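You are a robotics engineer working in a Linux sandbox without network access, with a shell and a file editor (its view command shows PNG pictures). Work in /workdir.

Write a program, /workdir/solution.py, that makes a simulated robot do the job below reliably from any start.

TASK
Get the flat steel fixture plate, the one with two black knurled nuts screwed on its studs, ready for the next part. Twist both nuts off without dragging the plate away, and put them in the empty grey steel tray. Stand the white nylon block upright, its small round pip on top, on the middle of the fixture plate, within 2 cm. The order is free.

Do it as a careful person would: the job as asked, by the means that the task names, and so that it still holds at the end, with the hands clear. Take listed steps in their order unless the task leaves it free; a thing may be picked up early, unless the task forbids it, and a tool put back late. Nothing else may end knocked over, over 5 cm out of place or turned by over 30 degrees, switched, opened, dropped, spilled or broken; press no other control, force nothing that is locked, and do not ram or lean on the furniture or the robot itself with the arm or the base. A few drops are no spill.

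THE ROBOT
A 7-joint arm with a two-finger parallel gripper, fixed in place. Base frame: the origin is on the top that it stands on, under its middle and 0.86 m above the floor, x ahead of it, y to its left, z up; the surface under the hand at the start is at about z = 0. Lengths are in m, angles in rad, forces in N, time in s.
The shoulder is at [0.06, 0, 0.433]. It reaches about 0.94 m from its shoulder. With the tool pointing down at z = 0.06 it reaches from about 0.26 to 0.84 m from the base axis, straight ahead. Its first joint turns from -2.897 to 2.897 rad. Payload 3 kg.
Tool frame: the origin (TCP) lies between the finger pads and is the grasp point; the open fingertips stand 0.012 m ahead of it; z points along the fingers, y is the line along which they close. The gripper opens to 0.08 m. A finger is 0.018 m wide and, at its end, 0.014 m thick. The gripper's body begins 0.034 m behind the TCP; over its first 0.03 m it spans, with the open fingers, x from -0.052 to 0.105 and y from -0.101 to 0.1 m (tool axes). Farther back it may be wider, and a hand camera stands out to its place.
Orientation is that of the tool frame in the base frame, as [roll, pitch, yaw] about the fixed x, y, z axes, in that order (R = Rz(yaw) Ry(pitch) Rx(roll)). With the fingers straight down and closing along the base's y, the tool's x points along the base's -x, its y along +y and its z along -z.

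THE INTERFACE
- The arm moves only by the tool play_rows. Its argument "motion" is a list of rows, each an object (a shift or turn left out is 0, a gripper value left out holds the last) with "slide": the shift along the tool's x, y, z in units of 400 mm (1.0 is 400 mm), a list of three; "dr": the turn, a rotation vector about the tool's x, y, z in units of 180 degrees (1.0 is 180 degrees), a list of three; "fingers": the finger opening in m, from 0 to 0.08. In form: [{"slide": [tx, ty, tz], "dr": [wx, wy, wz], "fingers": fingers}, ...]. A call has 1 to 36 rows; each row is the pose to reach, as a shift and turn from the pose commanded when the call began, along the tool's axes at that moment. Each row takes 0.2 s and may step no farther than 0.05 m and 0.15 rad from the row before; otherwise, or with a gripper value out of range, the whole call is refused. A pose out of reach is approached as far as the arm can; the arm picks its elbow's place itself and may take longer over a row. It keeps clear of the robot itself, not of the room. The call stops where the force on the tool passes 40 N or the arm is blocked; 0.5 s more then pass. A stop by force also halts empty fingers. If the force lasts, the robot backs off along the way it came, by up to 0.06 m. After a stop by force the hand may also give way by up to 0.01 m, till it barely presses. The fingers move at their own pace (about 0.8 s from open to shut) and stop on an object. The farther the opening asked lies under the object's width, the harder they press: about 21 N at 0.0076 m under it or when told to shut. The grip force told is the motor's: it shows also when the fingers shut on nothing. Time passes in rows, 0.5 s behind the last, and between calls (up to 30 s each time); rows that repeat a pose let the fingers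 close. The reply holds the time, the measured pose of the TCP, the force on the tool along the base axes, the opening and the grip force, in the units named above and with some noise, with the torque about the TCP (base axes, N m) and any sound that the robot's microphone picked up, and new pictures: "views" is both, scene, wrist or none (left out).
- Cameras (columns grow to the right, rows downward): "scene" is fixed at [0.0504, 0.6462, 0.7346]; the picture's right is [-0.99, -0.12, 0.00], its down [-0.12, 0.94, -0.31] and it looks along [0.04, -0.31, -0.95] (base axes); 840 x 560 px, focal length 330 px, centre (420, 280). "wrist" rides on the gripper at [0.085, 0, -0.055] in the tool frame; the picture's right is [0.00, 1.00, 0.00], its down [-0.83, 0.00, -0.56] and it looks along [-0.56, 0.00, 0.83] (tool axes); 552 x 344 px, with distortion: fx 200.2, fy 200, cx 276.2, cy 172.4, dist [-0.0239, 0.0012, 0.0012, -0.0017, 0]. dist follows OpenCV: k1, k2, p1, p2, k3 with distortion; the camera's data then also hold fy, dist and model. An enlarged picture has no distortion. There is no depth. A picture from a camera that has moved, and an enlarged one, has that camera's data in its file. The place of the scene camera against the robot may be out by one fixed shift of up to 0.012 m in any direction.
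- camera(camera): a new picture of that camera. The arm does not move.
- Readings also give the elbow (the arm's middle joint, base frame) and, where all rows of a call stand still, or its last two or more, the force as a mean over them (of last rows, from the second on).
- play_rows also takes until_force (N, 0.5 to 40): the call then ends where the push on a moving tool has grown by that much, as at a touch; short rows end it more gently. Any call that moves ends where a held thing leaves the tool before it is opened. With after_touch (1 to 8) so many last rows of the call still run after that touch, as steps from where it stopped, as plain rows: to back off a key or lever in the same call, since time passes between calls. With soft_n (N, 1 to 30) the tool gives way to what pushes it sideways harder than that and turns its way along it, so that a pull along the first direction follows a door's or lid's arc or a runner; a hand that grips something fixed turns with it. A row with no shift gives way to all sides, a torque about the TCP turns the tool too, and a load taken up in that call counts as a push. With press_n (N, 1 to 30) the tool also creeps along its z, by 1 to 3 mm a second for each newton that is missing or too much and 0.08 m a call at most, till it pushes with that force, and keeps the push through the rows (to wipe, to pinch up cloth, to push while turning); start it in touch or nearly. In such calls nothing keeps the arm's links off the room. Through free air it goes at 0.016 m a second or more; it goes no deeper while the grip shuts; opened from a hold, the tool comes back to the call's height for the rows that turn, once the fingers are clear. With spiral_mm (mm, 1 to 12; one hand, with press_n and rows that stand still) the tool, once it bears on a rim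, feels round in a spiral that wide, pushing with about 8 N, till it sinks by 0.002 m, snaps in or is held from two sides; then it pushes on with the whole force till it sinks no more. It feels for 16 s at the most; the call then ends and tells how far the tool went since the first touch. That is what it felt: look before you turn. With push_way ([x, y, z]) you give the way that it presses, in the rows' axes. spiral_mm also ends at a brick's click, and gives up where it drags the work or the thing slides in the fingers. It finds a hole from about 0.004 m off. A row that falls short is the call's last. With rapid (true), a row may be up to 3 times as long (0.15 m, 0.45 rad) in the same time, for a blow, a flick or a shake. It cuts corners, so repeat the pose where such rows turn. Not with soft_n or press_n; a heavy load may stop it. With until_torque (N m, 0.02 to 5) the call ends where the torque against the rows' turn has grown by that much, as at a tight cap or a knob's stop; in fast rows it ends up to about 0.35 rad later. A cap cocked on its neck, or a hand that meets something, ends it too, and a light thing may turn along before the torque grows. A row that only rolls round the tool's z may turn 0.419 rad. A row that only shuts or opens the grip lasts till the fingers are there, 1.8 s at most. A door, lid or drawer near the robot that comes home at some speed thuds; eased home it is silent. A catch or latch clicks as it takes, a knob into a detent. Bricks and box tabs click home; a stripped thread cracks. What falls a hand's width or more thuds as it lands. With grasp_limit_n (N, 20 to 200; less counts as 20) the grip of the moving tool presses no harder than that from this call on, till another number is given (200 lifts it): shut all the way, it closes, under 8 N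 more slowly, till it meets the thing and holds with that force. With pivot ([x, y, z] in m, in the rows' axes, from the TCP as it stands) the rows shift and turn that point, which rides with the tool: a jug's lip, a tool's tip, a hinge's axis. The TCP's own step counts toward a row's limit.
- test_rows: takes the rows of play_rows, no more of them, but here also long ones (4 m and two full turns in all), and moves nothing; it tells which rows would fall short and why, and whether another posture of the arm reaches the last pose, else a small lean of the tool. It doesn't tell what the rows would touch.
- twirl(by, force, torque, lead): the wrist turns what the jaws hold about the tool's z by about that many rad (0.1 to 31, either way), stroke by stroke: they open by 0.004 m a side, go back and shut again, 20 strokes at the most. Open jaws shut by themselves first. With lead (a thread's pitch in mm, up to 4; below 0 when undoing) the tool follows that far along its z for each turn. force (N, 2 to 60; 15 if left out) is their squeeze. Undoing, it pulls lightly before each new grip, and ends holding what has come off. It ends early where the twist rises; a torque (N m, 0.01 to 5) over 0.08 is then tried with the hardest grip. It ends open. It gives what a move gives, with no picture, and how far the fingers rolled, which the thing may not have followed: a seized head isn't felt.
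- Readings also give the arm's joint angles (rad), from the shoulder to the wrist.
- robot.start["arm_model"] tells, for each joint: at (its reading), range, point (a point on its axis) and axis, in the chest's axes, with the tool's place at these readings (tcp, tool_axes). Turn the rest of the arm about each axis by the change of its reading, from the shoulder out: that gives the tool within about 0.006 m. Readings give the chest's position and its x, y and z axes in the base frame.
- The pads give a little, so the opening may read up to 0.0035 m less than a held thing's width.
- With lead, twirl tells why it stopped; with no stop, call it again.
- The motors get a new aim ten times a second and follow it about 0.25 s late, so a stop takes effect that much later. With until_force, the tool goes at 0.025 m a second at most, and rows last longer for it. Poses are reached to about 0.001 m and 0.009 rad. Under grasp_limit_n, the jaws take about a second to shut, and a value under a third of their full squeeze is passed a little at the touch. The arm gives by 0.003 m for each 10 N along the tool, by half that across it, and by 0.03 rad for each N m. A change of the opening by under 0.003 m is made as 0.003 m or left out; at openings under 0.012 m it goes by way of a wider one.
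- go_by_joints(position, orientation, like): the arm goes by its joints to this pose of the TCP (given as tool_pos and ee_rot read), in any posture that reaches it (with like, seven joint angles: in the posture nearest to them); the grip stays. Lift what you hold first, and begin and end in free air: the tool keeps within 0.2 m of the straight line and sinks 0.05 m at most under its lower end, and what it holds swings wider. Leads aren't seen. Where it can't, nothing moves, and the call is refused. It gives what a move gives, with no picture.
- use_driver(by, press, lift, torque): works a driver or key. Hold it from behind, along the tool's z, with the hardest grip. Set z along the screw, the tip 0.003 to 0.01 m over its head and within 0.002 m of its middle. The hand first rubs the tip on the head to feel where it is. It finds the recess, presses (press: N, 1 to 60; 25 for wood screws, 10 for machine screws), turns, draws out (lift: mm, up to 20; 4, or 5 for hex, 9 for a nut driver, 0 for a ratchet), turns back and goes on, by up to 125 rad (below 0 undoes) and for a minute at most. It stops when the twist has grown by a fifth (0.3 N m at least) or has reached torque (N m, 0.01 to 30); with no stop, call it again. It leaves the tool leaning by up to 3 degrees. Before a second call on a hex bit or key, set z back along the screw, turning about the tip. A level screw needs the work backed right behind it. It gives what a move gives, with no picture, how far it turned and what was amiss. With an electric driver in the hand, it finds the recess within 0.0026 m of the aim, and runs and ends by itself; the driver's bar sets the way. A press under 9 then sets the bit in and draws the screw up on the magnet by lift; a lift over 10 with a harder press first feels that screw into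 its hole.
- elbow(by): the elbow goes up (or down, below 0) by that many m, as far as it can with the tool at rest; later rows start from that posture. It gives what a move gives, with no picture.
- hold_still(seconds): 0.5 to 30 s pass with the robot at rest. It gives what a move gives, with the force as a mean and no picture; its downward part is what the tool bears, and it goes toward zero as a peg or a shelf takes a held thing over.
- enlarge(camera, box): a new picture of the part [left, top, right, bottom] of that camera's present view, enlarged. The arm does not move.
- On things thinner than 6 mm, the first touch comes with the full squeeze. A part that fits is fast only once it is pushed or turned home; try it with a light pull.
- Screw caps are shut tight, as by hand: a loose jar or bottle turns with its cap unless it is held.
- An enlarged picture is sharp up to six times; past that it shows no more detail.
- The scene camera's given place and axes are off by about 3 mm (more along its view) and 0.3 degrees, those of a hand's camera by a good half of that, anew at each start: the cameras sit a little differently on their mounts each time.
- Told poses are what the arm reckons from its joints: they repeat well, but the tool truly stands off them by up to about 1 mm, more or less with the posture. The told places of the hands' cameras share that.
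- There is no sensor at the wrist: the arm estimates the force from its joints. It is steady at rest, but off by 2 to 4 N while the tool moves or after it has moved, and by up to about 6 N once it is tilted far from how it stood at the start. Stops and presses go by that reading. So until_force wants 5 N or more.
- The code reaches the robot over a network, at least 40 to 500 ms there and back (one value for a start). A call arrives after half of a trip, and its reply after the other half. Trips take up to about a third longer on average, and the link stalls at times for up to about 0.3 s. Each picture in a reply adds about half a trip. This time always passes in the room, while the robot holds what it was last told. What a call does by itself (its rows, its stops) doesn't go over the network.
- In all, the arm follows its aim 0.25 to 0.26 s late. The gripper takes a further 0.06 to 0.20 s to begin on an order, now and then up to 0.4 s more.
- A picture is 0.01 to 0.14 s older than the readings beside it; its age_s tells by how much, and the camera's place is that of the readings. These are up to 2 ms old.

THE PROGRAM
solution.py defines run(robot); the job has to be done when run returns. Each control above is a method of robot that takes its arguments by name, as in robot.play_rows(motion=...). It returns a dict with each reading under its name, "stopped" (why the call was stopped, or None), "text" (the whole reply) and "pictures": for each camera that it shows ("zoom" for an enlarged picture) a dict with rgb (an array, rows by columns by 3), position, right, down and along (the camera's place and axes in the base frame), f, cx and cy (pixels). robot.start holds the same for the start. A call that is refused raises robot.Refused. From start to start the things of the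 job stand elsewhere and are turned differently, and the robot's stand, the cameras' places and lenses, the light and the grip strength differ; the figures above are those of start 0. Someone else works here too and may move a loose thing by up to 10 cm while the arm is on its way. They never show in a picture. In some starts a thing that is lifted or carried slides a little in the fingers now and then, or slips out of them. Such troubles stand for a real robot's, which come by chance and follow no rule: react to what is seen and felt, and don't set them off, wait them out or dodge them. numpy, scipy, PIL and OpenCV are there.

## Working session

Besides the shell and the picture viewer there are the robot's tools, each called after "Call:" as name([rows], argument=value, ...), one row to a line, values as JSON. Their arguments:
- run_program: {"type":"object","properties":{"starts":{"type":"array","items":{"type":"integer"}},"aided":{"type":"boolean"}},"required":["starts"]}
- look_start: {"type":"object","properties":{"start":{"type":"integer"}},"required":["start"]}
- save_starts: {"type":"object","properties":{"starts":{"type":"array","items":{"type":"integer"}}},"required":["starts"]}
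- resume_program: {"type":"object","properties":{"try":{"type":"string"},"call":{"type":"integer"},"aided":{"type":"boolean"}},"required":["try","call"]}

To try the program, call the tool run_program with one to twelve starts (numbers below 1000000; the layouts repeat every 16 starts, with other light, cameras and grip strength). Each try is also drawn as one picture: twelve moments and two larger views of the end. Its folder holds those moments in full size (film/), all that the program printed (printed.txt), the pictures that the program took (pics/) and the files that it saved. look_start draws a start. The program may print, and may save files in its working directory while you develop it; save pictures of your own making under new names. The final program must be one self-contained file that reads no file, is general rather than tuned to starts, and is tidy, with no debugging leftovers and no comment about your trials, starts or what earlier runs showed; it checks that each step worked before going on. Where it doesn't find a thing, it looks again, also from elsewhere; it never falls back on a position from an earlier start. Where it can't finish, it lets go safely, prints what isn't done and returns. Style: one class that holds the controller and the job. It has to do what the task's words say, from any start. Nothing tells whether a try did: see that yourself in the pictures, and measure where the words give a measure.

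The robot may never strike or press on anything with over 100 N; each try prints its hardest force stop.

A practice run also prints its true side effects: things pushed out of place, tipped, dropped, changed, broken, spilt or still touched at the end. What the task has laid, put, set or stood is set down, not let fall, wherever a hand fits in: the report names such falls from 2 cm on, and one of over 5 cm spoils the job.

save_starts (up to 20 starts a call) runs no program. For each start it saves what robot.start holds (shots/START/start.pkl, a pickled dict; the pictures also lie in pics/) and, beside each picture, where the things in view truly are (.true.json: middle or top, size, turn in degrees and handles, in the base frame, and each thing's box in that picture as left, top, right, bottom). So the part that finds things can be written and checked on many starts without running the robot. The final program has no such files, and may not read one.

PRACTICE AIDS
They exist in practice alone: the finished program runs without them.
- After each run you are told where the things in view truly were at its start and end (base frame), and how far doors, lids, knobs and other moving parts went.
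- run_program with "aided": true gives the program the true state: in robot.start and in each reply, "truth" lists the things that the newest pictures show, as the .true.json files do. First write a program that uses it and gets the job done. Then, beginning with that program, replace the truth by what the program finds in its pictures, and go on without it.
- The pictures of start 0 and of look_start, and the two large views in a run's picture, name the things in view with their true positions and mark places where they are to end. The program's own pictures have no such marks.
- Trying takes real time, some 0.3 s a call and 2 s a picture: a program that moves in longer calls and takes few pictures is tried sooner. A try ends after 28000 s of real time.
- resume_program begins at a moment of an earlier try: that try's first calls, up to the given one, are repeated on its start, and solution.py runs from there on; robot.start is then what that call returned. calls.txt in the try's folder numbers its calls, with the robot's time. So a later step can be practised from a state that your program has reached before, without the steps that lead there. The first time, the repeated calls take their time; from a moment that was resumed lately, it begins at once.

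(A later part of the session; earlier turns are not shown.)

```bash
cd /workdir; ls; ls dev; sed -n 1,330p dev/main.py
```

```text
dev
pics
runs
shots
solution.py
start0
view
L.sh
base.py
data.py
e1.py
e2.py
e3.py
e4.py
e5.py
ed1.py
ed2.py
edit.py
hook.py
main.py
main_013.py
sheet.py
show.py
stereo.py
t1.py
t5.py
t6.py
t7.py
t8.py
t9.py
tv.py
tv2.py
vis.py
"""Twists the two nuts off the fixture plate, lays them in the grey tray and stands the nylon block on the plate.

A thing's pose is [x, y, z of its foot, yaw]. The hand's pose is [x, y, z, yaw, lean]: the hand camera looks
towards yaw, and lean tips the hand about the line along which the fingers close, raising the camera.
"""
import functools
import itertools
import math
from types import SimpleNamespace as Record

import cv2
import numpy as np
from numpy.linalg import norm
from scipy import ndimage
from scipy.spatial.transform import Rotation


def corners(x, y, z):
    return np.array(list(itertools.product(x, y, z)), float)


def cuboid(length, width, height):
    return corners((-length / 2, length / 2), (-width / 2, width / 2), (0, height))


# The things. A cue weighs how lightness, warmth and any change of lightness step from outside an outline to inside.
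PLATE_TOP, TRAY_FLOOR, STUD_TOP, NUT_SEAT, NUT_WIDTH, PITCH = 0.02, 0.004, 0.045, 0.028, 0.028, 0.00175
STUDS = np.array([[-0.04, 0, 0], [0.04, 0, 0]])
RING = [(NUT_WIDTH / 2 * math.cos(a), NUT_WIDTH / 2 * math.sin(a)) for a in np.arange(24) * math.pi / 12]
WHITE, BLACK = (1, -0.5, 0), (-1, -0.5, 1)
PLATE = Record(name='fixture plate', cue=(0, -1.6, 0.5), points=corners((-0.07, 0.07), (-0.045, 0.045), (PLATE_TOP,)))
TRAY = Record(name='grey tray', cue=(0, -2, 0), points=cuboid(0.2, 0.13, 0.04))
BLOCK = Record(name='nylon block', cue=WHITE, points=cuboid(0.05, 0.03, 0.044))
BLOCK_ON_SIDE = Record(name='nylon block', cue=WHITE, points=cuboid(0.044, 0.05, 0.03))
BLOCK_ON_END = Record(name='nylon block', cue=WHITE, points=cuboid(0.044, 0.03, 0.05))
NUT = Record(name='nut', cue=BLACK, points=np.array([[a, b, z] for a, b in RING for z in (0, 0.02)]))
NUT_ON_SIDE = Record(name='nut', cue=BLACK,
                     points=np.array([[x, a, b + NUT_WIDTH / 2] for a, b in RING for x in (-0.01, 0.01)]))
BLOCKS, NUTS = (BLOCK, BLOCK_ON_SIDE, BLOCK_ON_END), (NUT, NUT_ON_SIDE)

# The robot.
SHOULDER = np.array([0.06, 0.0, 0.433])
UPPER_ARM, FOREARM, FOREARM_CRANK, WRIST_OFFSET, HAND_LENGTH = 0.3265, 0.3925, 0.21, 0.088, 0.207
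WRIST_TURNS, STROKE = (-1.95, 3.5), (-1.3, 2.3)
LEANS, TIP = np.arange(-5, 11) / 10, 1.3
WIDE_OPEN, RELEASE, EMPTY, NUT_GRIP = 0.08, 0.01, 0.012, 0.014
TOUCH_N, PULL_N, JAM_NM = 6, 5, 0.3
HOME = np.array([0.42, 0.22, 0.36])
CARRY_HEIGHT, TRAVEL_HEIGHT, LOOK_HEIGHT, SEARCH_HEIGHT = 0.085, 0.17, 0.25, 0.33
CELL, STEPS = 0.003, 36
UP = np.array([0.0, 0.0, 1.0])
UNDER_WRIST = corners(np.linspace(-0.05, 0.05, 9), np.linspace(-0.05, 0.05, 9), [-0.055])


def placed(points, poses):
    """The points of a thing in the base frame, for one pose or for many."""
    poses = np.asarray(poses, float)[..., None, :]
    cos, sin = np.cos(poses[..., 3]), np.sin(poses[..., 3])
    x, y, z = np.asarray(points, float).T
    return np.stack([cos * x - sin * y, sin * x + cos * y, z + 0 * cos], -1) + poses[..., :3]


def covers(thing, point):
    """Whether the point lies within the thing's footprint."""
    local = placed([point[:3] - thing.pose[:3]], [0, 0, 0, -thing.pose[3]])[0]
    return bool(np.all(np.abs(local[:2]) < thing.shape.points[:, :2].max(0)))


def apart(a, b):
    return norm(a[:2] - b[:2])


def attitude(pose):
    cos, sin, cos_lean, sin_lean = math.cos(pose[3]), math.sin(pose[3]), math.cos(pose[4]), math.sin(pose[4])
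    return np.array([[-cos * cos_lean, -sin, -cos * sin_lean],
                     [-sin * cos_lean, cos, -sin * sin_lean],
                     [sin_lean, 0, -cos_lean]])


def bearing(point):
    return math.atan2(point[1] - SHOULDER[1], point[0] - SHOULDER[0])


def outward(point):
    return np.array([math.cos(bearing(point)), math.sin(bearing(point)), 0])


def hand_pose(point, yaw, lean=0.0):
    """A pose of the hand, with the yaw wound as near to the middle of the wrist's range as it goes."""
    middle = bearing(point) + sum(WRIST_TURNS) / 2
    return np.array([*point[:3], middle + math.remainder(yaw - middle, math.tau), lean])


def at_height(pose, height):
    return np.array([*pose[:2], height, *pose[3:]])


def posture(pose):
    """The arm at a pose, elbow up: its wrist's place, its spare reach, the hand's roll and its bend from the forearm."""
    frame, out = attitude(pose), outward(pose)
    across = (0.87 * out - 0.5 * UP) @ frame[:, :2]
    wrist = pose[:3] - frame @ [*(WRIST_OFFSET * across / norm(across)), HAND_LENGTH]
    span, turn = norm(wrist - SHOULDER), pose[3] - bearing(pose)
    dip = math.acos(min(1, (span ** 2 + FOREARM ** 2 - UPPER_ARM ** 2) / (2 * span * FOREARM)))
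    dip += math.asin((SHOULDER - wrist)[2] / span) + FOREARM_CRANK
    return Record(wrist=wrist, spare=UPPER_ARM + FOREARM - span,
                  roll=turn + math.remainder(math.atan2(-across[1], -across[0]) - turn, math.tau),
                  bend=-frame[:, 2] @ (math.sin(dip) * out + math.cos(dip) * UP))


def strain(pose):
    """How hard a pose is for the arm: nothing if easy, more if it is stretched or its wrist is straight, else infinite."""
    arm = posture(pose)
    if arm.spare < 0.005 or arm.bend < -0.35 or not WRIST_TURNS[0] < arm.roll < WRIST_TURNS[1]:
        return math.inf
    return 100 * max(0, 0.015 - arm.spare) + 8 * max(0, 0.15 - arm.bend)


def drawn_in(pose):
    """The pose with the fingers straight down, and as much nearer to the robot as makes it easy to reach."""
    pose = np.array([*pose[:4], 0])
    while posture(pose).spare < 0.03:
        pose[:3] -= 0.01 * outward(pose)
    return pose


def leans_from(lean):
    """The leans at which a block can be put down: as it was taken, or tipped so that it settles on its next face."""
    return [other for other in (lean, lean - TIP, lean + TIP) if LEANS[0] - 0.05 < other < LEANS[-1] + 0.05]


def hand_parts(opening):
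    """The fingers, the body, its back and the camera, each as eight corners in the tool frame."""
    def tapered(near, far):
        return np.stack([corners(*near), corners(*far)], 1).reshape(8, 3)
    gap = opening / 2
    fingers = [tapered(((-0.01, 0.01), (s * gap, s * (gap + 0.014)), (0.012,)),
                       ((-0.011, 0.011), (s * gap, s * (gap + 0.027)), (-0.034,))) for s in (-1, 1)]
    body = tapered(((-0.018, 0.018), (-0.101, 0.101), (-0.034,)), ((-0.032, 0.032), (-0.101, 0.101), (-0.05,)))
    return fingers + [body, corners((-0.032, 0.032), (-0.101, 0.101), (-0.05, -0.1)),
                      corners((-0.052, 0), (-0.03, 0.03), (-0.05, -0.16)),
                      corners((0, 0.105), (-0.04, 0.04), (-0.049, -0.07))]


@functools.lru_cache
def hand_points(opening):
    """Points all through the hand, in the tool frame."""
    points = []
    for part in np.reshape(hand_parts(opening), (-1, 2, 2, 2, 3)):
        counts = [2 + int(norm(np.diff(part, axis=axis), axis=-1).max() / 0.007) for axis in range(3)]
        points.append(np.einsum('ai,bj,ck,ijkn->abcn', *[np.linspace([1, 0], [0, 1], n) for n in counts], part))
    return np.vstack([part.reshape(-1, 3) for part in points])


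def project(view, points):
    seen = (points - view.eye) @ (view.lens @ view.axes).T
    return seen[..., :2] / np.maximum(seen[..., 2:], 1e-3)


def camera_of(picture):
    return Record(eye=np.array(picture['position'], float),
                  axes=np.array([picture['right'], picture['down'], picture['along']], float),
                  lens=np.array([[picture['f'], 0, picture['cx']], [0, picture['f'], picture['cy']], [0, 0, 1.0]]))


def outline_mask(view, points):
    mask = np.zeros(view.rgb.shape[:2], np.uint8)
    cv2.fillConvexPoly(mask, cv2.convexHull(np.clip(project(view, points), -2e4, 2e4).astype(np.int32)), 1)
    return mask


def make_view(picture, in_the_way, shift):
    """A picture with its camera and its tone (log lightness and warmth), which is NaN where the hand hides it."""
    view = camera_of(picture)
    view.rgb = picture['rgb']
    hand = np.max([outline_mask(view, part) for part in in_the_way], 0)
    view.hidden = cv2.dilate(hand, np.ones((2 * int(picture['f'] * 0.025) + 1,) * 2, np.uint8)) > 0
    view.eye = view.eye + shift
    log = np.log(cv2.GaussianBlur(view.rgb.astype(np.float32), (0, 0), 0.8) + 8)
    view.tone = np.dstack([log.mean(2), log[..., 0] - log[..., 2]])
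    view.tone[view.hidden] = np.nan
    return view


def tone_at(view, pixels):
    return cv2.remap(view.tone, pixels.astype(np.float32), None, cv2.INTER_LINEAR,
                     borderMode=cv2.BORDER_CONSTANT, borderValue=(np.nan,) * 4)


def cue_of(shape, step):
    light, warmth, change = shape.cue
    return np.tanh(light * step[..., 0] + warmth * step[..., 1] + change * np.abs(step[..., 0]))


def contrast(view, shape, poses, gap):
    """For poses close to each other: how well the tone steps as it should at 64 places round the outline."""
    pose = poses[len(poses) // 2]
    pixels = project(view, placed(shape.points, pose))
    hull = cv2.convexHull(pixels.astype(np.float32), returnPoints=False).ravel()
    hull = np.append(hull, hull[0])
    sides = np.diff(pixels[hull], axis=0)
    run = np.append(0, np.cumsum(norm(sides, axis=1)))
    stations = (np.arange(64) + 0.5) / 64 * run[-1]
    rim = np.stack([np.interp(stations, run, column) for column in shape.points[hull].T], 1)
    sides = sides[np.searchsorted(run, stations) - 1]
    width = max(1.8, gap * view.lens[0, 0] / max((pose[:3] - view.eye) @ view.axes[2], 0.03))
    inward = width * sides[:, ::-1] * [-1, 1] / norm(sides, axis=1, keepdims=True)
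    edge = project(view, placed(rim, poses))
    return cue_of(shape, sum(tone_at(view, edge + k * inward) - tone_at(view, edge - k * inward)
                             for k in (0.35, 1)) / 2)


def fit(views, shape, pose, reach=0.016, free_height=False):
    """Moves the shape from a first guess until its outline lies best on the pictures."""
    pose, five = np.array(pose, float), np.linspace(-1, 1, 5)
    turns = [0] if shape is NUT else five / norm(shape.points[:, :2], axis=1).max()
    moves = np.array(list(itertools.product(five, five, five if free_height else [0], turns)))
    while reach > 0.0003:
        poses = pose + moves * reach
        marks = np.hstack([contrast(view, shape, poses, reach * 0.7) for view in views])
        pose = poses[(np.nan_to_num(marks, nan=0.05).mean(1) - 0.002 * norm(moves, axis=1)).argmax()]
        reach *= 0.6
    marks = np.hstack([contrast(view, shape, pose[None], 0.003)[0] for view in views])
    known = np.sort(marks[np.isfinite(marks)]) if np.isfinite(marks).sum() > 9 else np.zeros(3)
    middle = shape.points.mean(0)
    core = placed(middle + 0.8 * (shape.points - middle), pose)
    inside = np.vstack([view.tone[(outline_mask(view, core) > 0) & ~view.hidden] for view in views] + [[0, 0]])
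    dark, light = np.percentile(inside[:, 0], [10, 90])
    return Record(shape=shape, pose=pose, pip=UP, seen=np.isfinite(marks).mean(), score=known.mean(),
                  weakest=known[:len(known) // 3].mean(), warmth=np.median(inside[:, 1]), spread=light - dark)


def convincing(thing, seen=0.8):
    """The outline shows all round, and the thing is neither blue nor, if it is to be nylon, shiny."""
    if thing.seen < seen or thing.warmth < -0.4 or thing.shape.cue == WHITE and thing.spread > 1.0:
        return False
    return thing.score > 0.2 and thing.weakest > 0.09


def nut_like(thing):
    """A nut is dark all round, and its knurled side is much darker than its glossy end."""
    return thing.score > 0.36 and thing.spread > 0.4


def merit(thing):
    return thing.score + thing.weakest


def pip_of(views, block):
    """The way that the block's pip points, from the light and shade in the middle of the faces that may bear it."""
    def relief(normal):
        ticks = np.linspace(-0.008, 0.008, 17)
        patch = corners(ticks, ticks, [0]) @ np.array([[0, 1, 0], np.cross(normal, [0, 1, 0]), normal])
        patch = placed(patch + block.shape.points.mean(0) + normal * np.ptp(block.shape.points, axis=0) / 2, block.pose)
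        way = placed([normal], [0, 0, 0, block.pose[3]])[0]
        tones = [tone_at(view, project(view, patch)[None])[0, :, 0] for view in views
                 if way @ (view.eye - patch[0]) > 0.15 * norm(view.eye - patch[0])]
        return max((np.ptp(np.percentile(tone, [3, 97])) for tone in tones if np.isfinite(tone).all()), default=0.15), way

    if block.shape is BLOCK:
        return UP if relief(UP)[0] > 0.1 else -UP
    return max((relief(np.array([side, 0, 0])) for side in (-1, 1)), key=lambda face: face[0])[1]


def guesses(view, shape, centre, span, count):
    """Rough poses at which a map of the bench, seen from above, shows all four sides of the shape."""
    length, width, _ = np.ptp(shape.points, axis=0)
    cell = min(0.005, width / 10)
    ticks = np.arange(-span, span, cell)
    grid = corners(ticks, ticks, [shape.points[:, 2].mean()])
    halves = round(length / 2 / cell), round(width / 2 / cell)
    found = []
    for yaw in np.linspace(0, math.pi, 18 if width > 0.05 else 6, endpoint=False):
        points = placed(grid, [*centre, yaw]).reshape(len(ticks), len(ticks), 3)
        tone = tone_at(view, project(view, points))
        sides = []
        for axis in (0, 1):
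            step = np.nan_to_num(np.roll(tone, 2, axis) - np.roll(tone, -2, axis))
            step = cv2.blur(step, (3, 2 * halves[0] - 1) if axis else (2 * halves[1] - 1, 3))
            sides += [np.roll(cue_of(shape, s * step), -s * halves[axis], axis) for s in (-1, 1)]
        score = np.mean(sides, 0) + np.sort(sides, 0)[:2].mean(0)
        peaks = (score == ndimage.maximum_filter(score, 2 * halves[1] + 1)) & (score > 0.1)
        found += [(value, np.array([*point[:2], centre[2], yaw])) for value, point in zip(score[peaks], points[peaks])]
    poses = []
    for _, pose in sorted(found, key=lambda entry: -entry[0]):
        if len(poses) < count and all(apart(pose, other) > 0.6 * width for other in poses):
            poses.append(pose)
    return poses


def best_fit(views, shapes, pose, reach=0.016):
    """The best of several shapes near a pose, each tried lengthways and crossways."""
    turns = (0, math.pi / 2) if len(shapes) > 1 else (0,)
    return max((fit(views, shape, pose + [0, 0, 0, turn], reach) for shape in shapes for turn in turns), key=merit)


def surface_points(views):
    """Points on whatever stands on the bench, by sweeping a level plane through pictures from several places."""
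    def detail(view):
        root = np.sqrt(view.rgb.astype(np.float32) + 4)
        return (cv2.GaussianBlur(root, (0, 0), 1) - cv2.GaussianBlur(root, (0, 0), 4)) * ~view.hidden[..., None]

    def overlap(a, b):
        return cv2.blur(cv2.transform(a * b, np.ones((1, 3), np.float32)), (7, 7))

    main, (first, *others) = views[0], [detail(view) for view in views]
    energy = overlap(first, first)
    energy += np.percentile(energy[~main.hidden], 15)
    to_ray = main.axes.T @ np.linalg.inv(main.lens)
    drops = 1 / np.arange(1 / (main.eye[2] + 0.03), 1 / (main.eye[2] - 0.16), 0.05)
    agreement = []
    for drop in drops:
        matches = []
        for view, other in zip(views[1:], others):
            warp = view.lens @ view.axes @ (np.eye(3) + np.outer(view.eye - main.eye, [0, 0, 1 / drop])) @ to_ray
            other = cv2.warpPerspective(other, warp, energy.shape[::-1], flags=cv2.INTER_LINEAR | cv2.WARP_INVERSE_MAP)
            matches.append(2 * overlap(first, other) / (energy + overlap(other, other)))
        agreement.append((np.sum(matches, 0) - np.min(matches, 0)) / (len(matches) - 1))
    agreement = np.array(agreement)
    level, best = agreement.argmax(0), agreement.max(0)
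    rival = np.where(np.abs(np.arange(len(drops))[:, None, None] - level) > 4, agreement, -1).max(0)
    sure = np.where((best > 0.5) & (best - rival > 0.12) & ~main.hidden, level + 1, 0).astype(np.int16)
    cv2.filterSpeckles(sure, 0, 60, 1)
    rows, columns = np.nonzero(cv2.erode(sure, np.ones((3, 3), np.uint8)))
    rays = np.stack([columns, rows, np.ones(len(rows))], 1) @ to_ray.T
    points = main.eye - rays / rays[:, 2:] * drops[level[rows, columns], None]
    return points[points[:, 2] > 0.01]


def free_space(points, centre):
```

```bash
cd /workdir; sed -n 330,850p dev/main.py
```

```text
def free_space(points, centre):
    """A function that tells how far the nearest of some places is from the bench's clutter near the centre."""
    origin, size = np.array([centre[0] - 0.24, centre[1] - 0.24, 0]), np.array([160, 160, 70])
    cells = np.round((points - origin) / CELL).astype(int)
    cells = cells[np.all((cells[:, :2] >= 0) & (cells[:, :2] < size[:2]), 1)]
    tops = np.full(size[:2], -1)
    tops[0, 0] = 0
    np.maximum.at(tops, (cells[:, 0], cells[:, 1]), cells[:, 2])
    distance = ndimage.distance_transform_edt(np.arange(size[2]) > tops[..., None], sampling=CELL)
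    return lambda places: ndimage.map_coordinates(distance, ((places - origin) / CELL).T, order=1, cval=1).min()


def solid(thing):
    """Points on a thing of known shape, as clutter: the tray's rim, the plate with its studs, or a box round it."""
    low, high = thing.shape.points.min(0), thing.shape.points.max(0)
    x, y = (np.linspace(low[i], high[i], int((high[i] - low[i]) / 0.002)) for i in (0, 1))
    points = corners(x, y, high[2:])
    if thing.shape is TRAY:
        points = points[np.any(np.abs(points[:, :2]) > high[:2] - 0.004, 1)]
    if thing.shape is PLATE:
        points[norm(np.abs(points[:, :2]) - STUDS[1, :2], axis=1) < 0.006, 2] = STUD_TOP
    return placed(points, thing.pose)


class FixtureJob:
    def __init__(self, robot):
        self.robot = robot
        self.read(robot.start)
        picture = robot.start['pictures']['wrist']
        self.frame = np.array(picture['rgb'].shape[1::-1])
        self.camera = camera_of(picture)
        self.camera.eye = (self.camera.eye - self.pose[:3]) @ self.rotation
        self.camera.axes = self.camera.axes @ self.rotation
        self.camera_error = np.zeros(3)
        self.plate = self.tray = self.block = self.block_home = None
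        self.held = self.lost_at = self.doubted = self.clearance = None
        self.stored, self.blocked = [], []
        self.nuts_wanted, self.block_stands = 2, False

    # ---- moving ----

    def read(self, reply):
        self.reply, self.opening, self.joints = reply, reply['grip_width'], reply['joint angles']
        position = np.array(reply['tool_pos'])
        self.rotation = rotation = Rotation.from_euler('xyz', reply['ee_rot']).as_matrix()
        wound = bearing(position) - self.joints[6] - self.joints[4] * math.cos(self.joints[5])
        yaw = wound + math.remainder(math.atan2(-rotation[0, 1], rotation[1, 1]) - wound, math.tau)
        self.pose = np.array([*position, yaw, math.atan2(rotation[2, 0], -rotation[2, 2])])

    def rows(self, poses):
        return [{'slide': ((pose[:3] - self.pose[:3]) @ self.rotation / 0.4).tolist(),
                 'dr': (Rotation.from_matrix(self.rotation.T @ attitude(pose)).as_rotvec() / math.pi).tolist()}
                for pose in poses]

    def try_move(self, goal, step=0.045, **options):
        """Goes straight to the goal and tells whether the hand got there."""
        change = goal - self.pose
        count = max(1, math.ceil(norm(change[:3]) / step), math.ceil(norm(change[3:]) / 0.12))
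        path = np.linspace(self.pose, goal, count + 1)[1:]
        for part in np.array_split(path, max(math.ceil(count / 36), math.ceil(norm(change[3:]) / 2.8))):
            self.read(self.robot.play_rows(motion=self.rows(part), **options))
            miss = self.pose - part[-1]
            if self.reply['stopped'] or norm(miss[:3]) > 0.005 or norm(miss[3:]) > 0.025:
                return False
        return True

    def move(self, goal, step=0.045, **options):
        if not self.try_move(goal, step, **options):
            reason = self.reply['stopped']
            self.check_hold()
            self.blocked.append(goal)
            raise RuntimeError(f'the hand fell short of its aim ({reason})')
        self.check_hold()

    def roll(self, yaw, rest=0, **options):
        """Turns the hand on the spot to this yaw, and rests there for some rows."""
        turns = np.linspace(0, self.pose[3] - yaw, 2 + int(abs(self.pose[3] - yaw) / 0.4))
        motion = [{'dr': [0, 0, turn / math.pi]} for turn in (*turns[1:], *[turns[-1]] * rest)]
        self.read(self.robot.play_rows(motion=motion, **options))

    def travel(self, goal, height=TRAVEL_HEIGHT):
        """Goes to the goal by way of a safe height, and by an inner way where the straight one is out of reach."""
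        step = 0.03 if self.held else 0.045
        start, end = at_height(self.pose, max(height, self.pose[2])), at_height(goal, max(height, goal[2]))
        way = [start, end, goal]
        if min(posture(pose).spare for pose in np.linspace(start, end, 12)[1:-1]) < 0.005:
            top = max(start[2], end[2], TRAVEL_HEIGHT)
            way[:2] = [at_height(start, top), drawn_in(at_height(start, top)), drawn_in(at_height(end, top)),
                       at_height(end, top)]
        for pose in way:
            if norm(pose[:3] - self.pose[:3]) > 0.005 or norm(pose[3:] - self.pose[3:]) > 0.025:
                self.move(pose, step)

    def grip(self, opening):
        self.read(self.robot.play_rows(motion=[{'fingers': min(opening, WIDE_OPEN)}]))

    def leave_start(self):
        """Feels the way out into the open, with a step aside wherever something tall is in the way."""
        start = self.pose.copy()
        for aside in (0, -0.04, 0.04, -0.08, 0.08, -0.12, 0.12, -0.16):
            if aside:
                self.try_move(self.pose - [min(0.025, self.pose[0] - start[0] + 0.005), 0, 0, 0, 0], until_force=TOUCH_N)
                self.try_move(np.array([self.pose[0], *start[1:]]) + [0, aside, 0, 0, 0], 0.003, until_force=TOUCH_N)
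            ahead = np.array([HOME[0] - 0.1, *self.pose[1:]])
            if self.pose[0] > ahead[0] or self.try_move(ahead, 0.003, until_force=TOUCH_N):
                self.move(np.array([*HOME, *self.pose[3:]]), until_force=TOUCH_N)
                return
        raise RuntimeError('the hand is hemmed in where it started')

    def room(self, pose, opening):
        """The gap between the clutter and the hand, the wrist and what is held; none if they meet the bench."""
        points = np.vstack([hand_points(round(opening, 3))] + ([self.held.points] if self.held else []))
        points = np.vstack([pose[:3] + points @ attitude(pose).T, posture(pose).wrist + UNDER_WRIST])
        return self.clearance(points) if points[:, 2].min() > 0.001 else 0

    def choose(self, options, task):
        """Of (cost, pose, opening) options, the best one that is in reach and leaves room round the hand."""
        best = (math.inf, None, None)
        for cost, pose, opening in sorted(options, key=lambda option: option[0]):
            if cost < best[0]:
                cost += strain(pose) + strain(at_height(pose, TRAVEL_HEIGHT))
                cost += 3 * sum(apart(pose, other) < 0.02 and norm((pose - other)[3:]) < 0.15 for other in self.blocked)
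            if cost < best[0]:
                room = self.room(pose, opening)
                cost += 200 * max(0, 0.01 - room)
                if room > 0.001 and cost < best[0]:
                    best = (cost, pose, opening)
        if best[1] is None:
            raise RuntimeError(f'there is no room to {task}')
        return best[1:]

    # ---- looking ----

    def view(self, points=None, margin=0.25):
        """A picture from the hand, enlarged to the points if any are given."""
        centre, half = self.frame / 2, self.frame / 2
        if points is not None:
            pixels = np.clip(project(self.camera, (points - self.pose[:3]) @ self.rotation), 0, self.frame)
            half = half * np.clip((1 + 2 * margin) * np.max(np.ptp(pixels, axis=0) / self.frame), 1 / 5, 1)
            centre = np.clip((pixels.min(0) + pixels.max(0)) / 2, half, self.frame - half)
        box = [int(round(edge)) for edge in (*(centre - half), *(centre + half))]
        picture = self.robot.enlarge(camera='wrist', box=box)['pictures']['zoom']
        parts = [self.pose[:3] + part @ self.rotation.T for part in hand_parts(self.opening)[:4]]
        if self.held:
            parts.append(self.pose[:3] + self.held.points @ self.rotation.T)
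        return make_view(picture, parts, self.rotation @ self.camera_error)

    def view_of(self, thing):
        return self.view(placed(thing.shape.points, thing.pose))

    def go_over(self, point, height, turn=0.0, back=0.0):
        """Takes the hand over a point or a little short of it, as near as it gets with ease and in the open."""
        pose = hand_pose([*point[:2], height], bearing(point) + turn)
        pose[:3] = placed([[-back, 0, 0]], pose[:4])[0]
        pose[0] = max(pose[0], HOME[0] / 2)
        self.travel(drawn_in(pose), min(height, TRAVEL_HEIGHT))

    def survey(self, point, span):
        """Enlarged views of a patch of the bench from three sides."""
        patch = placed([[*(np.array(spoke) * 2 * span / NUT_WIDTH), 0] for spoke in RING], [*point[:2], 0, 0])
        turns, views = (-1.3, 0.8, 2.9), []
        for turn in turns if self.pose[3] - bearing(self.pose) < turns[1] else turns[::-1]:
            self.go_over(point, 0.2, turn, 0.05)
            views.append(self.view(patch, 0))
        return views

    def ground(self, point):
        """The height at which a loose thing would lie at this point."""
        if self.plate and covers(self.plate, point):
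            return PLATE_TOP
        return TRAY_FLOOR if self.tray and covers(self.tray, point) else 0.0

    def spot(self, views, shapes, centre, span):
        """Things of these shapes that the views seem to show, the likeliest first."""
        loose, tried, things = len(shapes) > 1, [], []
        for view, foot in itertools.product(views, (0.0, PLATE_TOP) if loose else (0.0,)):
            for pose in guesses(view, shapes[0], [*centre[:2], foot], span, 14 if loose else 5):
                pose[2] = self.ground(pose) if loose else 0
                if abs(pose[2] - foot) < 0.01 and all(apart(pose, other) > 0.008 for other in tried):
                    tried.append(pose)
                    things.append(best_fit(views, shapes, pose))
        distinct = []
        for thing in sorted(things, key=merit, reverse=True):
            if thing.seen > 0.6 and thing.score > 0.15 and all(apart(thing.pose, t.pose) > 0.022 for t in distinct):
                distinct.append(thing)
        return distinct

    def find(self, shapes, near):
        """Looks all round from over a likely place, then from elsewhere, and enlarges what might be the thing."""
        for place in (near, HOME, (near[:3] + HOME) / 2 + [0.08, -0.08, 0]):
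            for turn in (0, 1.5, 3.1, -1.5):
                self.go_over(place, SEARCH_HEIGHT, turn)
                likely = [thing for thing in self.spot([self.view()], shapes, place, 0.6) if thing.weakest > 0.04]
                for thing in likely[:3]:
                    thing = best_fit([self.view_of(thing)], shapes, thing.pose, 0.01)
                    if convincing(thing, 0.95):
                        return thing
        raise RuntimeError(f'the {shapes[0].name} was not found')

    def find_stray_nut(self, known):
        """Searches outwards from where a nut was last held."""
        centre = self.plate.pose if self.lost_at is None else self.lost_at
        ring = [(0.17 * math.cos(angle), 0.17 * math.sin(angle), 0) for angle in np.arange(6) * math.pi / 3]
        for point in placed([(0, 0, 0), *ring, (0, 0, 0)], [*centre[:2], 0, bearing(centre)]):
            for nut in self.spot(self.survey(point, 0.13), NUTS, point, 0.14):
                if nut_like(nut) and convincing(nut, 0.6) and all(apart(nut.pose, k.pose) > 0.022 for k in known):
                    return nut
        self.nuts_wanted -= 1
        raise RuntimeError('a nut that was lost was not found')

    def look_again(self, thing, height, turn=0.0):
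        """A fresh pose of the plate or the tray, which may have been moved, and the view that gave it."""
        for _ in range(3):
            self.go_over(thing.pose, height, turn)
            view = self.view_of(thing)
            fresh = fit([view], thing.shape, thing.pose)
            if convincing(fresh, 0.6):
                return fresh, view
            thing = self.find((thing.shape,), thing.pose)
        raise RuntimeError(f'the {thing.shape.name} does not show clearly')

    def still_there(self, thing):
        """The thing as it shows from close by, or None if it seems gone and no second search has put it there."""
        fresh = fit([self.view_of(thing)], thing.shape, thing.pose, 0.003)
        if convincing(fresh, 0.2):
            return fresh
        confirmed = self.doubted and apart(self.doubted.pose, thing.pose) < 0.005
        self.doubted = thing
        return thing if confirmed else None

    def calibrate(self):
        """Finds how far the hand camera is off its told place, from two opposite views of the plate."""
        for _ in range(3):
            places, rotations = [], []
            for turn in (-0.6, math.pi - 0.6):
                self.plate, view = self.look_again(self.plate, TRAVEL_HEIGHT, turn)
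                places.append(fit([view], PLATE, self.plate.pose, 0.008, free_height=True).pose[:3])
                rotations.append(self.rotation)
            true = np.mean(places, 0) * [1, 1, 0]
            error = np.mean([(true - place) @ rotation for place, rotation in zip(places, rotations)], 0)
            if norm(error) < 0.008:
                self.camera_error = error
                return

    def scan(self, thing):
        """Maps the clutter round a loose thing, and gives a closer fit of it."""
        patch = placed(corners((-0.14, 0.14), (-0.14, 0.14), (0.02,)), [*thing.pose[:3], bearing(thing.pose)])
        self.go_over(thing.pose, LOOK_HEIGHT)
        front, views = self.pose.copy(), []
        for shift in ((-0.05, 0), (-0.05, -0.05), (0, 0), (-0.05, 0.05), (-0.1, 0)):
            self.move(np.array([*placed([[*shift, 0]], front[:4])[0], *front[3:]]))
            views.append(self.view(patch, 0.05))
        fresh = fit(views, thing.shape, thing.pose, 0.006)
        pose = fresh.pose if convincing(fresh, 0.6) else thing.pose
        points = surface_points(views)
        local = placed(points - pose[:3], [0, 0, 0, -pose[3]])
        points = points[np.any(np.abs(local[:, :2]) > thing.shape.points[:, :2].max(0) + 0.013, 1)]
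        self.clearance = free_space(np.vstack([points, solid(self.plate), solid(self.tray)]), pose)
        return Record(shape=thing.shape, pose=pose, pip=thing.pip)

    def nuts_on_studs(self):
        across = math.remainder(self.plate.pose[3] - bearing(self.plate.pose), math.pi) + math.pi / 2
        self.plate, view = self.look_again(self.plate, TRAVEL_HEIGHT, across)
        seats = placed(STUDS + NUT_SEAT * UP, self.plate.pose)
        return [Record(shape=NUT, pose=np.append(seat, 0), pip=UP, stud=stud) for stud, seat in zip(STUDS, seats)
                if max(fit([view], NUT, [*(seat + rise * UP), 0], 0.002).score for rise in (0, 0.01)) > 0.52]

    def nuts_in_tray(self):
        self.tray, _ = self.look_again(self.tray, LOOK_HEIGHT)
        nuts = self.spot(self.survey(self.tray.pose, 0.11), NUTS, self.tray.pose, 0.12)
        return [nut for nut in nuts if covers(self.tray, nut.pose) and nut_like(nut)][:2]

    def look_at_block(self):
        """Finds the block, the face that it rests on and the way that its pip points."""
        for _ in range(4):
            rough = self.block or self.find(BLOCKS, self.plate.pose)
            views = self.survey(rough.pose, 0.07)
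            block, self.block = best_fit(views, BLOCKS, at_height(rough.pose, self.ground(rough.pose))), None
            if convincing(block, 0.6):
                block.pip = pip_of(views, block)
                return block
        raise RuntimeError('the block does not show clearly')

    # ---- handling ----

    def take(self, thing):
        """Shuts the fingers on the thing and notes how it sits in them."""
        self.grip(0)
        points = (placed(thing.shape.points, thing.pose) - self.pose[:3]) @ self.rotation
        if not EMPTY < self.opening < np.ptp(points[:, 1]) + 0.008:
            raise RuntimeError(f'the fingers missed the {thing.shape.name}')
        self.held = Record(shape=thing.shape, points=points, pip=thing.pip @ self.rotation, lean=self.pose[4])

    def check_hold(self):
        if self.held and self.reply['stopped']:
            self.grip(0)
        if self.held and self.opening < EMPTY:
            name, self.held, self.lost_at = self.held.shape.name, None, self.pose[:3].copy()
            raise RuntimeError(f'the {name} slipped out of the fingers')

    def resting_height(self, yaw, lean, surface):
        """The height of the hand at which what it holds touches a surface."""
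        return surface - (self.held.points @ attitude([0, 0, 0, yaw, lean]).T)[:, 2].min()

    def set_down(self, goal, leeway=0.016):
        """Lowers what is held until it touches, lets go of it and rises."""
        self.try_move(at_height(goal, goal[2] - 0.008), 0.002, until_force=TOUCH_N)
        self.check_hold()
        if self.pose[2] > goal[2] + leeway:
            self.blocked.append(goal)
            self.move(at_height(goal, goal[2] + 0.05), 0.02)
            return False
        self.held = None
        self.grip(self.opening + RELEASE)
        self.move(at_height(self.pose, self.pose[2] + 0.06), 0.015)
        return True

    def grasps(self, thing):
        """Ways to take a thing: best square to it, from straight above, and so that its pip can be brought up."""
        points, height = placed(thing.shape.points, thing.pose), thing.shape.points[:, 2].max()
        for quarter, skew in itertools.product(range(4), (0, -0.2, 0.2, -0.4, 0.4)):
            yaw = thing.pose[3] + quarter * math.pi / 2 + skew
            length, width, _ = np.ptp(points @ attitude([0, 0, 0, yaw, 0]), axis=0)
            for lean, up, aside in itertools.product(LEANS, (0, 0.18 * height), (0,) if skew else (0, -0.2, 0.2)):
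                point = placed([[aside * length, 0, max(0.015, height - 0.02) + up]], [*thing.pose[:3], yaw])[0]
                pose = hand_pose(point, yaw, lean)
                if ((points - point) @ attitude(pose)[:, 2]).min() > -0.031:
                    rise = max(attitude([0, 0, 0, 0, other])[2] @ (thing.pip @ attitude(pose)) for other in leans_from(lean))
                    cost = 8 * (1 - rise) + 2 * abs(lean) + 60 * up + 3 * abs(aside) + 5 * abs(skew) + 10 * width
                    for play in (0.024, 0.012):
                        yield cost - 30 * play, pose, min(width + play, WIDE_OPEN)

    def pick_up(self, thing):
        thing = self.scan(thing)
        goal, opening = self.choose(self.grasps(thing), f'take the {thing.shape.name}')
        self.grip(opening)
        self.travel(at_height(goal, TRAVEL_HEIGHT))
        self.move(at_height(goal, goal[2] + 0.06), until_force=TOUCH_N)
        fresh = self.still_there(thing)
        if not fresh:
            raise RuntimeError(f'the {thing.shape.name} is no longer where it was')
        goal[:2] += (fresh.pose - thing.pose)[:2]
        thing.pose = fresh.pose
        self.move(at_height(goal, self.pose[2]))
        self.move(goal, 0.003, until_force=TOUCH_N)
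        self.take(thing)

    def carry(self, goal):
        """Carries what is held to over the goal, no higher than the things on the way ask for."""
        for height in np.arange(max(CARRY_HEIGHT, goal[2] + 0.045), LOOK_HEIGHT, 0.02):
            way = np.linspace(at_height(self.pose, height), at_height(goal, height), 40)
            if min(self.room(pose, self.opening) for pose in way) > 0.012:
                break
        self.travel(at_height(goal, height), height)

    # ---- the job ----

    def unscrew(self, nut):
        """Twists a nut off. The first stroke holds the plate down; the others pull lightly, to feel the nut come free."""
        start = hand_pose(nut.pose[:3] + NUT_GRIP * UP, self.pose[3])
        self.grip(NUT_WIDTH + 0.024)
        self.travel(at_height(start, start[2] + 0.045))
        plate = self.still_there(self.plate)
        if not plate:
            raise RuntimeError('the plate is no longer where it was')
        start[:2] = nut.pose[:2] = placed([nut.stud], plate.pose)[0, :2]
        self.move(start, 0.003, until_force=TOUCH_N)
        start[3] = bearing(start) + STROKE[0]
        for stroke in range(24):
            self.roll(start[3])
            self.move(start)
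            self.take(nut)
            push = dict(press_n=PULL_N, push_way=[0, 0, -1], until_torque=JAM_NM) if stroke else dict(press_n=2 * PULL_N)
            self.roll(bearing(start) + STROKE[1], rest=3, **push)
            if self.reply['stopped']:
                self.check_hold()
                self.roll(self.pose[3] - 0.3, rest=3, **push)
            if self.pose[2] > start[2] + 0.007:
                if self.try_move(at_height(self.pose, self.pose[2] + 0.015), 0.002, until_force=TOUCH_N):
                    self.clearance = free_space(np.vstack([solid(self.plate), solid(self.tray)]), self.pose)
                    return self.roll(bearing(start) + sum(STROKE) / 2)
                self.check_hold()
            start[2] += PITCH * (self.pose[3] - start[3]) / math.tau
            nut.pose[2] = start[2] - NUT_GRIP
            self.held = None
            self.grip(self.opening + RELEASE)
        raise RuntimeError('the nut still holds on its stud')

    def places_in_tray(self):
        """Ways to lay the held nut in the tray: best at the near end, so that the other can be reached too."""
        spots = corners(np.linspace(-0.076, 0.076, 39), np.linspace(-0.032, 0.032, 9), (0,))
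        along = self.tray.pose[3] - math.pi * round((self.tray.pose[3] - bearing(self.tray.pose)) / math.pi)
        for turn, lean in itertools.product((0, -0.4, 0.4, -0.8, 0.8, math.pi), np.arange(8) / 10):
            yaw = along + math.pi + turn
            height = max(self.resting_height(yaw, lean, TRAY_FLOOR), TRAY_FLOOR + 0.014 + 0.004 * lean)
            for local, spot in zip(spots, placed(spots, self.tray.pose)):
                if all(apart(spot, nut.pose) > 0.033 for nut in self.stored):
                    cost = 2 * lean + 0.1 * abs(turn) + 25 * apart(spot, SHOULDER) + 3 * abs(local[1])
                    for up in (0, 0.008):
                        yield cost + 120 * up, hand_pose([*spot[:2], height + up], yaw, lean), self.opening + RELEASE

    def store_nut(self):
        on_the_way = self.clearance
        for _ in range(4):
            self.clearance = free_space(np.vstack([solid(thing) for thing in (self.tray, *self.stored)]), self.tray.pose)
            goal, _ = self.choose(self.places_in_tray(), 'lay the nut in the tray')
            self.clearance = on_the_way
            self.carry(goal)
            if self.still_there(self.tray) and self.set_down(goal):
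                self.lost_at = goal[:3]
                return
            self.stored = self.nuts_in_tray()
        raise RuntimeError('the nut could not be set down in the tray')

    def lay_aside(self):
        """Sets what is held down on free bench: with its pip up if the hand can lean so far, else towards the robot."""
        known = [self.pose[:3], self.plate.pose[:3], self.tray.pose[:3]]
        known += [] if self.block_home is None else [self.block_home]
        spots = [np.mean(mix, 0) for mix in itertools.combinations_with_replacement(known, 7)]
        options = []
        for spot, turn, lean in itertools.product(spots, range(12), leans_from(self.held.lean)):
            if apart(spot, self.pose) < 0.17:
                yaw = turn * math.pi / 6
                pose = hand_pose([*spot[:2], self.resting_height(yaw, lean, 0.002)], yaw, lean)
                cost = (outward(pose) - 10 * UP) @ attitude(pose) @ self.held.pip + 0.2 * abs(pose[3] - self.pose[3])
                cost += 8 * apart(spot, self.pose) + 12 * abs(apart(spot, SHOULDER) - 0.58)
                options.append((cost, pose, self.opening + RELEASE))
        goal, _ = self.choose(options, f'set the {self.held.shape.name} down')
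        self.carry(goal)
        if not self.set_down(goal):
            raise RuntimeError(f'the {self.held.shape.name} could not be set down')

    def stand_block(self):
        """Sets the block down between the studs, with the fingers across the plate."""
        lean, nudge = self.held.lean, 0.0
        for next_nudge in (0.008, -0.008, 0.014, -0.014, 0):
            poses = [hand_pose(self.plate.pose, self.plate.pose[3] + turn, lean) for turn in (0, math.pi)]
            goal = min(poses, key=lambda pose: abs(pose[3] - self.pose[3]) + 5 * strain(at_height(pose, CARRY_HEIGHT)))
            middle = (self.held.points @ attitude(goal).T).mean(0)
            goal[:2] = placed([[nudge, 0, 0]], self.plate.pose)[0, :2] - middle[:2]
            goal[2] = self.resting_height(goal[3], lean, PLATE_TOP)
            self.carry(goal)
            if not self.still_there(self.plate):
                self.plate, _ = self.look_again(self.plate, TRAVEL_HEIGHT)
            elif self.set_down(goal):
                self.block = Record(pose=self.plate.pose)
                return
            else:
                nudge = next_nudge
        raise RuntimeError('the block could not be set down on the plate')

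    def take_next(self):
        """Looks at how things stand, and takes hold of the next thing that is not where it should be."""
        if not self.plate:
            self.plate = self.find((PLATE,), HOME)
            self.calibrate()
        self.tray = self.tray or self.find((TRAY,), self.plate.pose)
        self.stored = self.nuts_in_tray()
        fixed = self.nuts_on_studs()
        if len(fixed) + len(self.stored) < self.nuts_wanted:
            self.pick_up(self.find_stray_nut(fixed + self.stored))
        elif fixed:
            self.unscrew(min(fixed, key=lambda nut: apart(nut.pose, self.tray.pose)))
        else:
            block = self.look_at_block()
            self.block_stands = block.pip[2] > 0.5 and apart(block.pose, self.plate.pose) < 0.015
            if self.block_home is None:
                self.block_home = block.pose[:3]
            if not self.block_stands:
                self.pick_up(block)

    def deliver(self):
        if self.held.shape.cue == BLACK:
            self.store_nut()
        elif attitude([0, 0, 0, 0, self.held.lean])[2] @ self.held.pip > 0.5:
            self.stand_block()
        else:
            self.lay_aside()

    def get_clear(self):
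        """Takes the hand up, open if it holds nothing, and untwists the wrist if it has flipped over."""
        if not self.held and self.opening < WIDE_OPEN - 0.015:
            self.grip(self.opening + RELEASE)
        if self.pose[2] < TRAVEL_HEIGHT - 0.005:
            self.try_move(at_height(self.pose, TRAVEL_HEIGHT), until_force=TOUCH_N)
        if abs(self.joints[4]) > 2:
            pose = drawn_in(hand_pose(at_height(self.pose, LOOK_HEIGHT), bearing(self.pose)))
            self.read(self.robot.go_by_joints(position=pose[:3].tolist(), like=[bearing(pose), 0.2, 0, 2.3, 0, 0.6, 0],
                                              orientation=Rotation.from_matrix(attitude(pose)).as_euler('xyz').tolist()))

    def let_go(self):
        """Sets down what is still held: on free bench if that can be done, else on whatever is under the hand."""
        if self.held and not self.attempt(self.lay_aside) and self.held:
            self.try_move(at_height(self.pose, self.resting_height(*self.pose[3:], -0.005)), 0.003, until_force=TOUCH_N)
            self.held = None
        self.get_clear()

    def attempt(self, step):
        """Does a step, and tells whether it went through."""
        try:
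            step()
        except (RuntimeError, self.robot.Refused) as trouble:
            print(f'Setback: {trouble}.')
            return False
        return True

    def run(self):
        if self.attempt(self.leave_start):
            for _ in range(STEPS):
                if not self.attempt(self.deliver if self.held else self.take_next):
                    self.attempt(self.get_clear)
                elif self.block_stands:
                    break
            self.attempt(self.let_go)
        undone = ([] if len(self.stored) == 2 else ['the two nuts are not both in the tray']) + (
            [] if self.block_stands else ['the block does not stand on the middle of the plate'])
        print(f"Not done: {'; '.join(undone)}." if undone else
              'Done: both nuts lie in the tray and the block stands on the middle of the plate.')


def run(robot):
```

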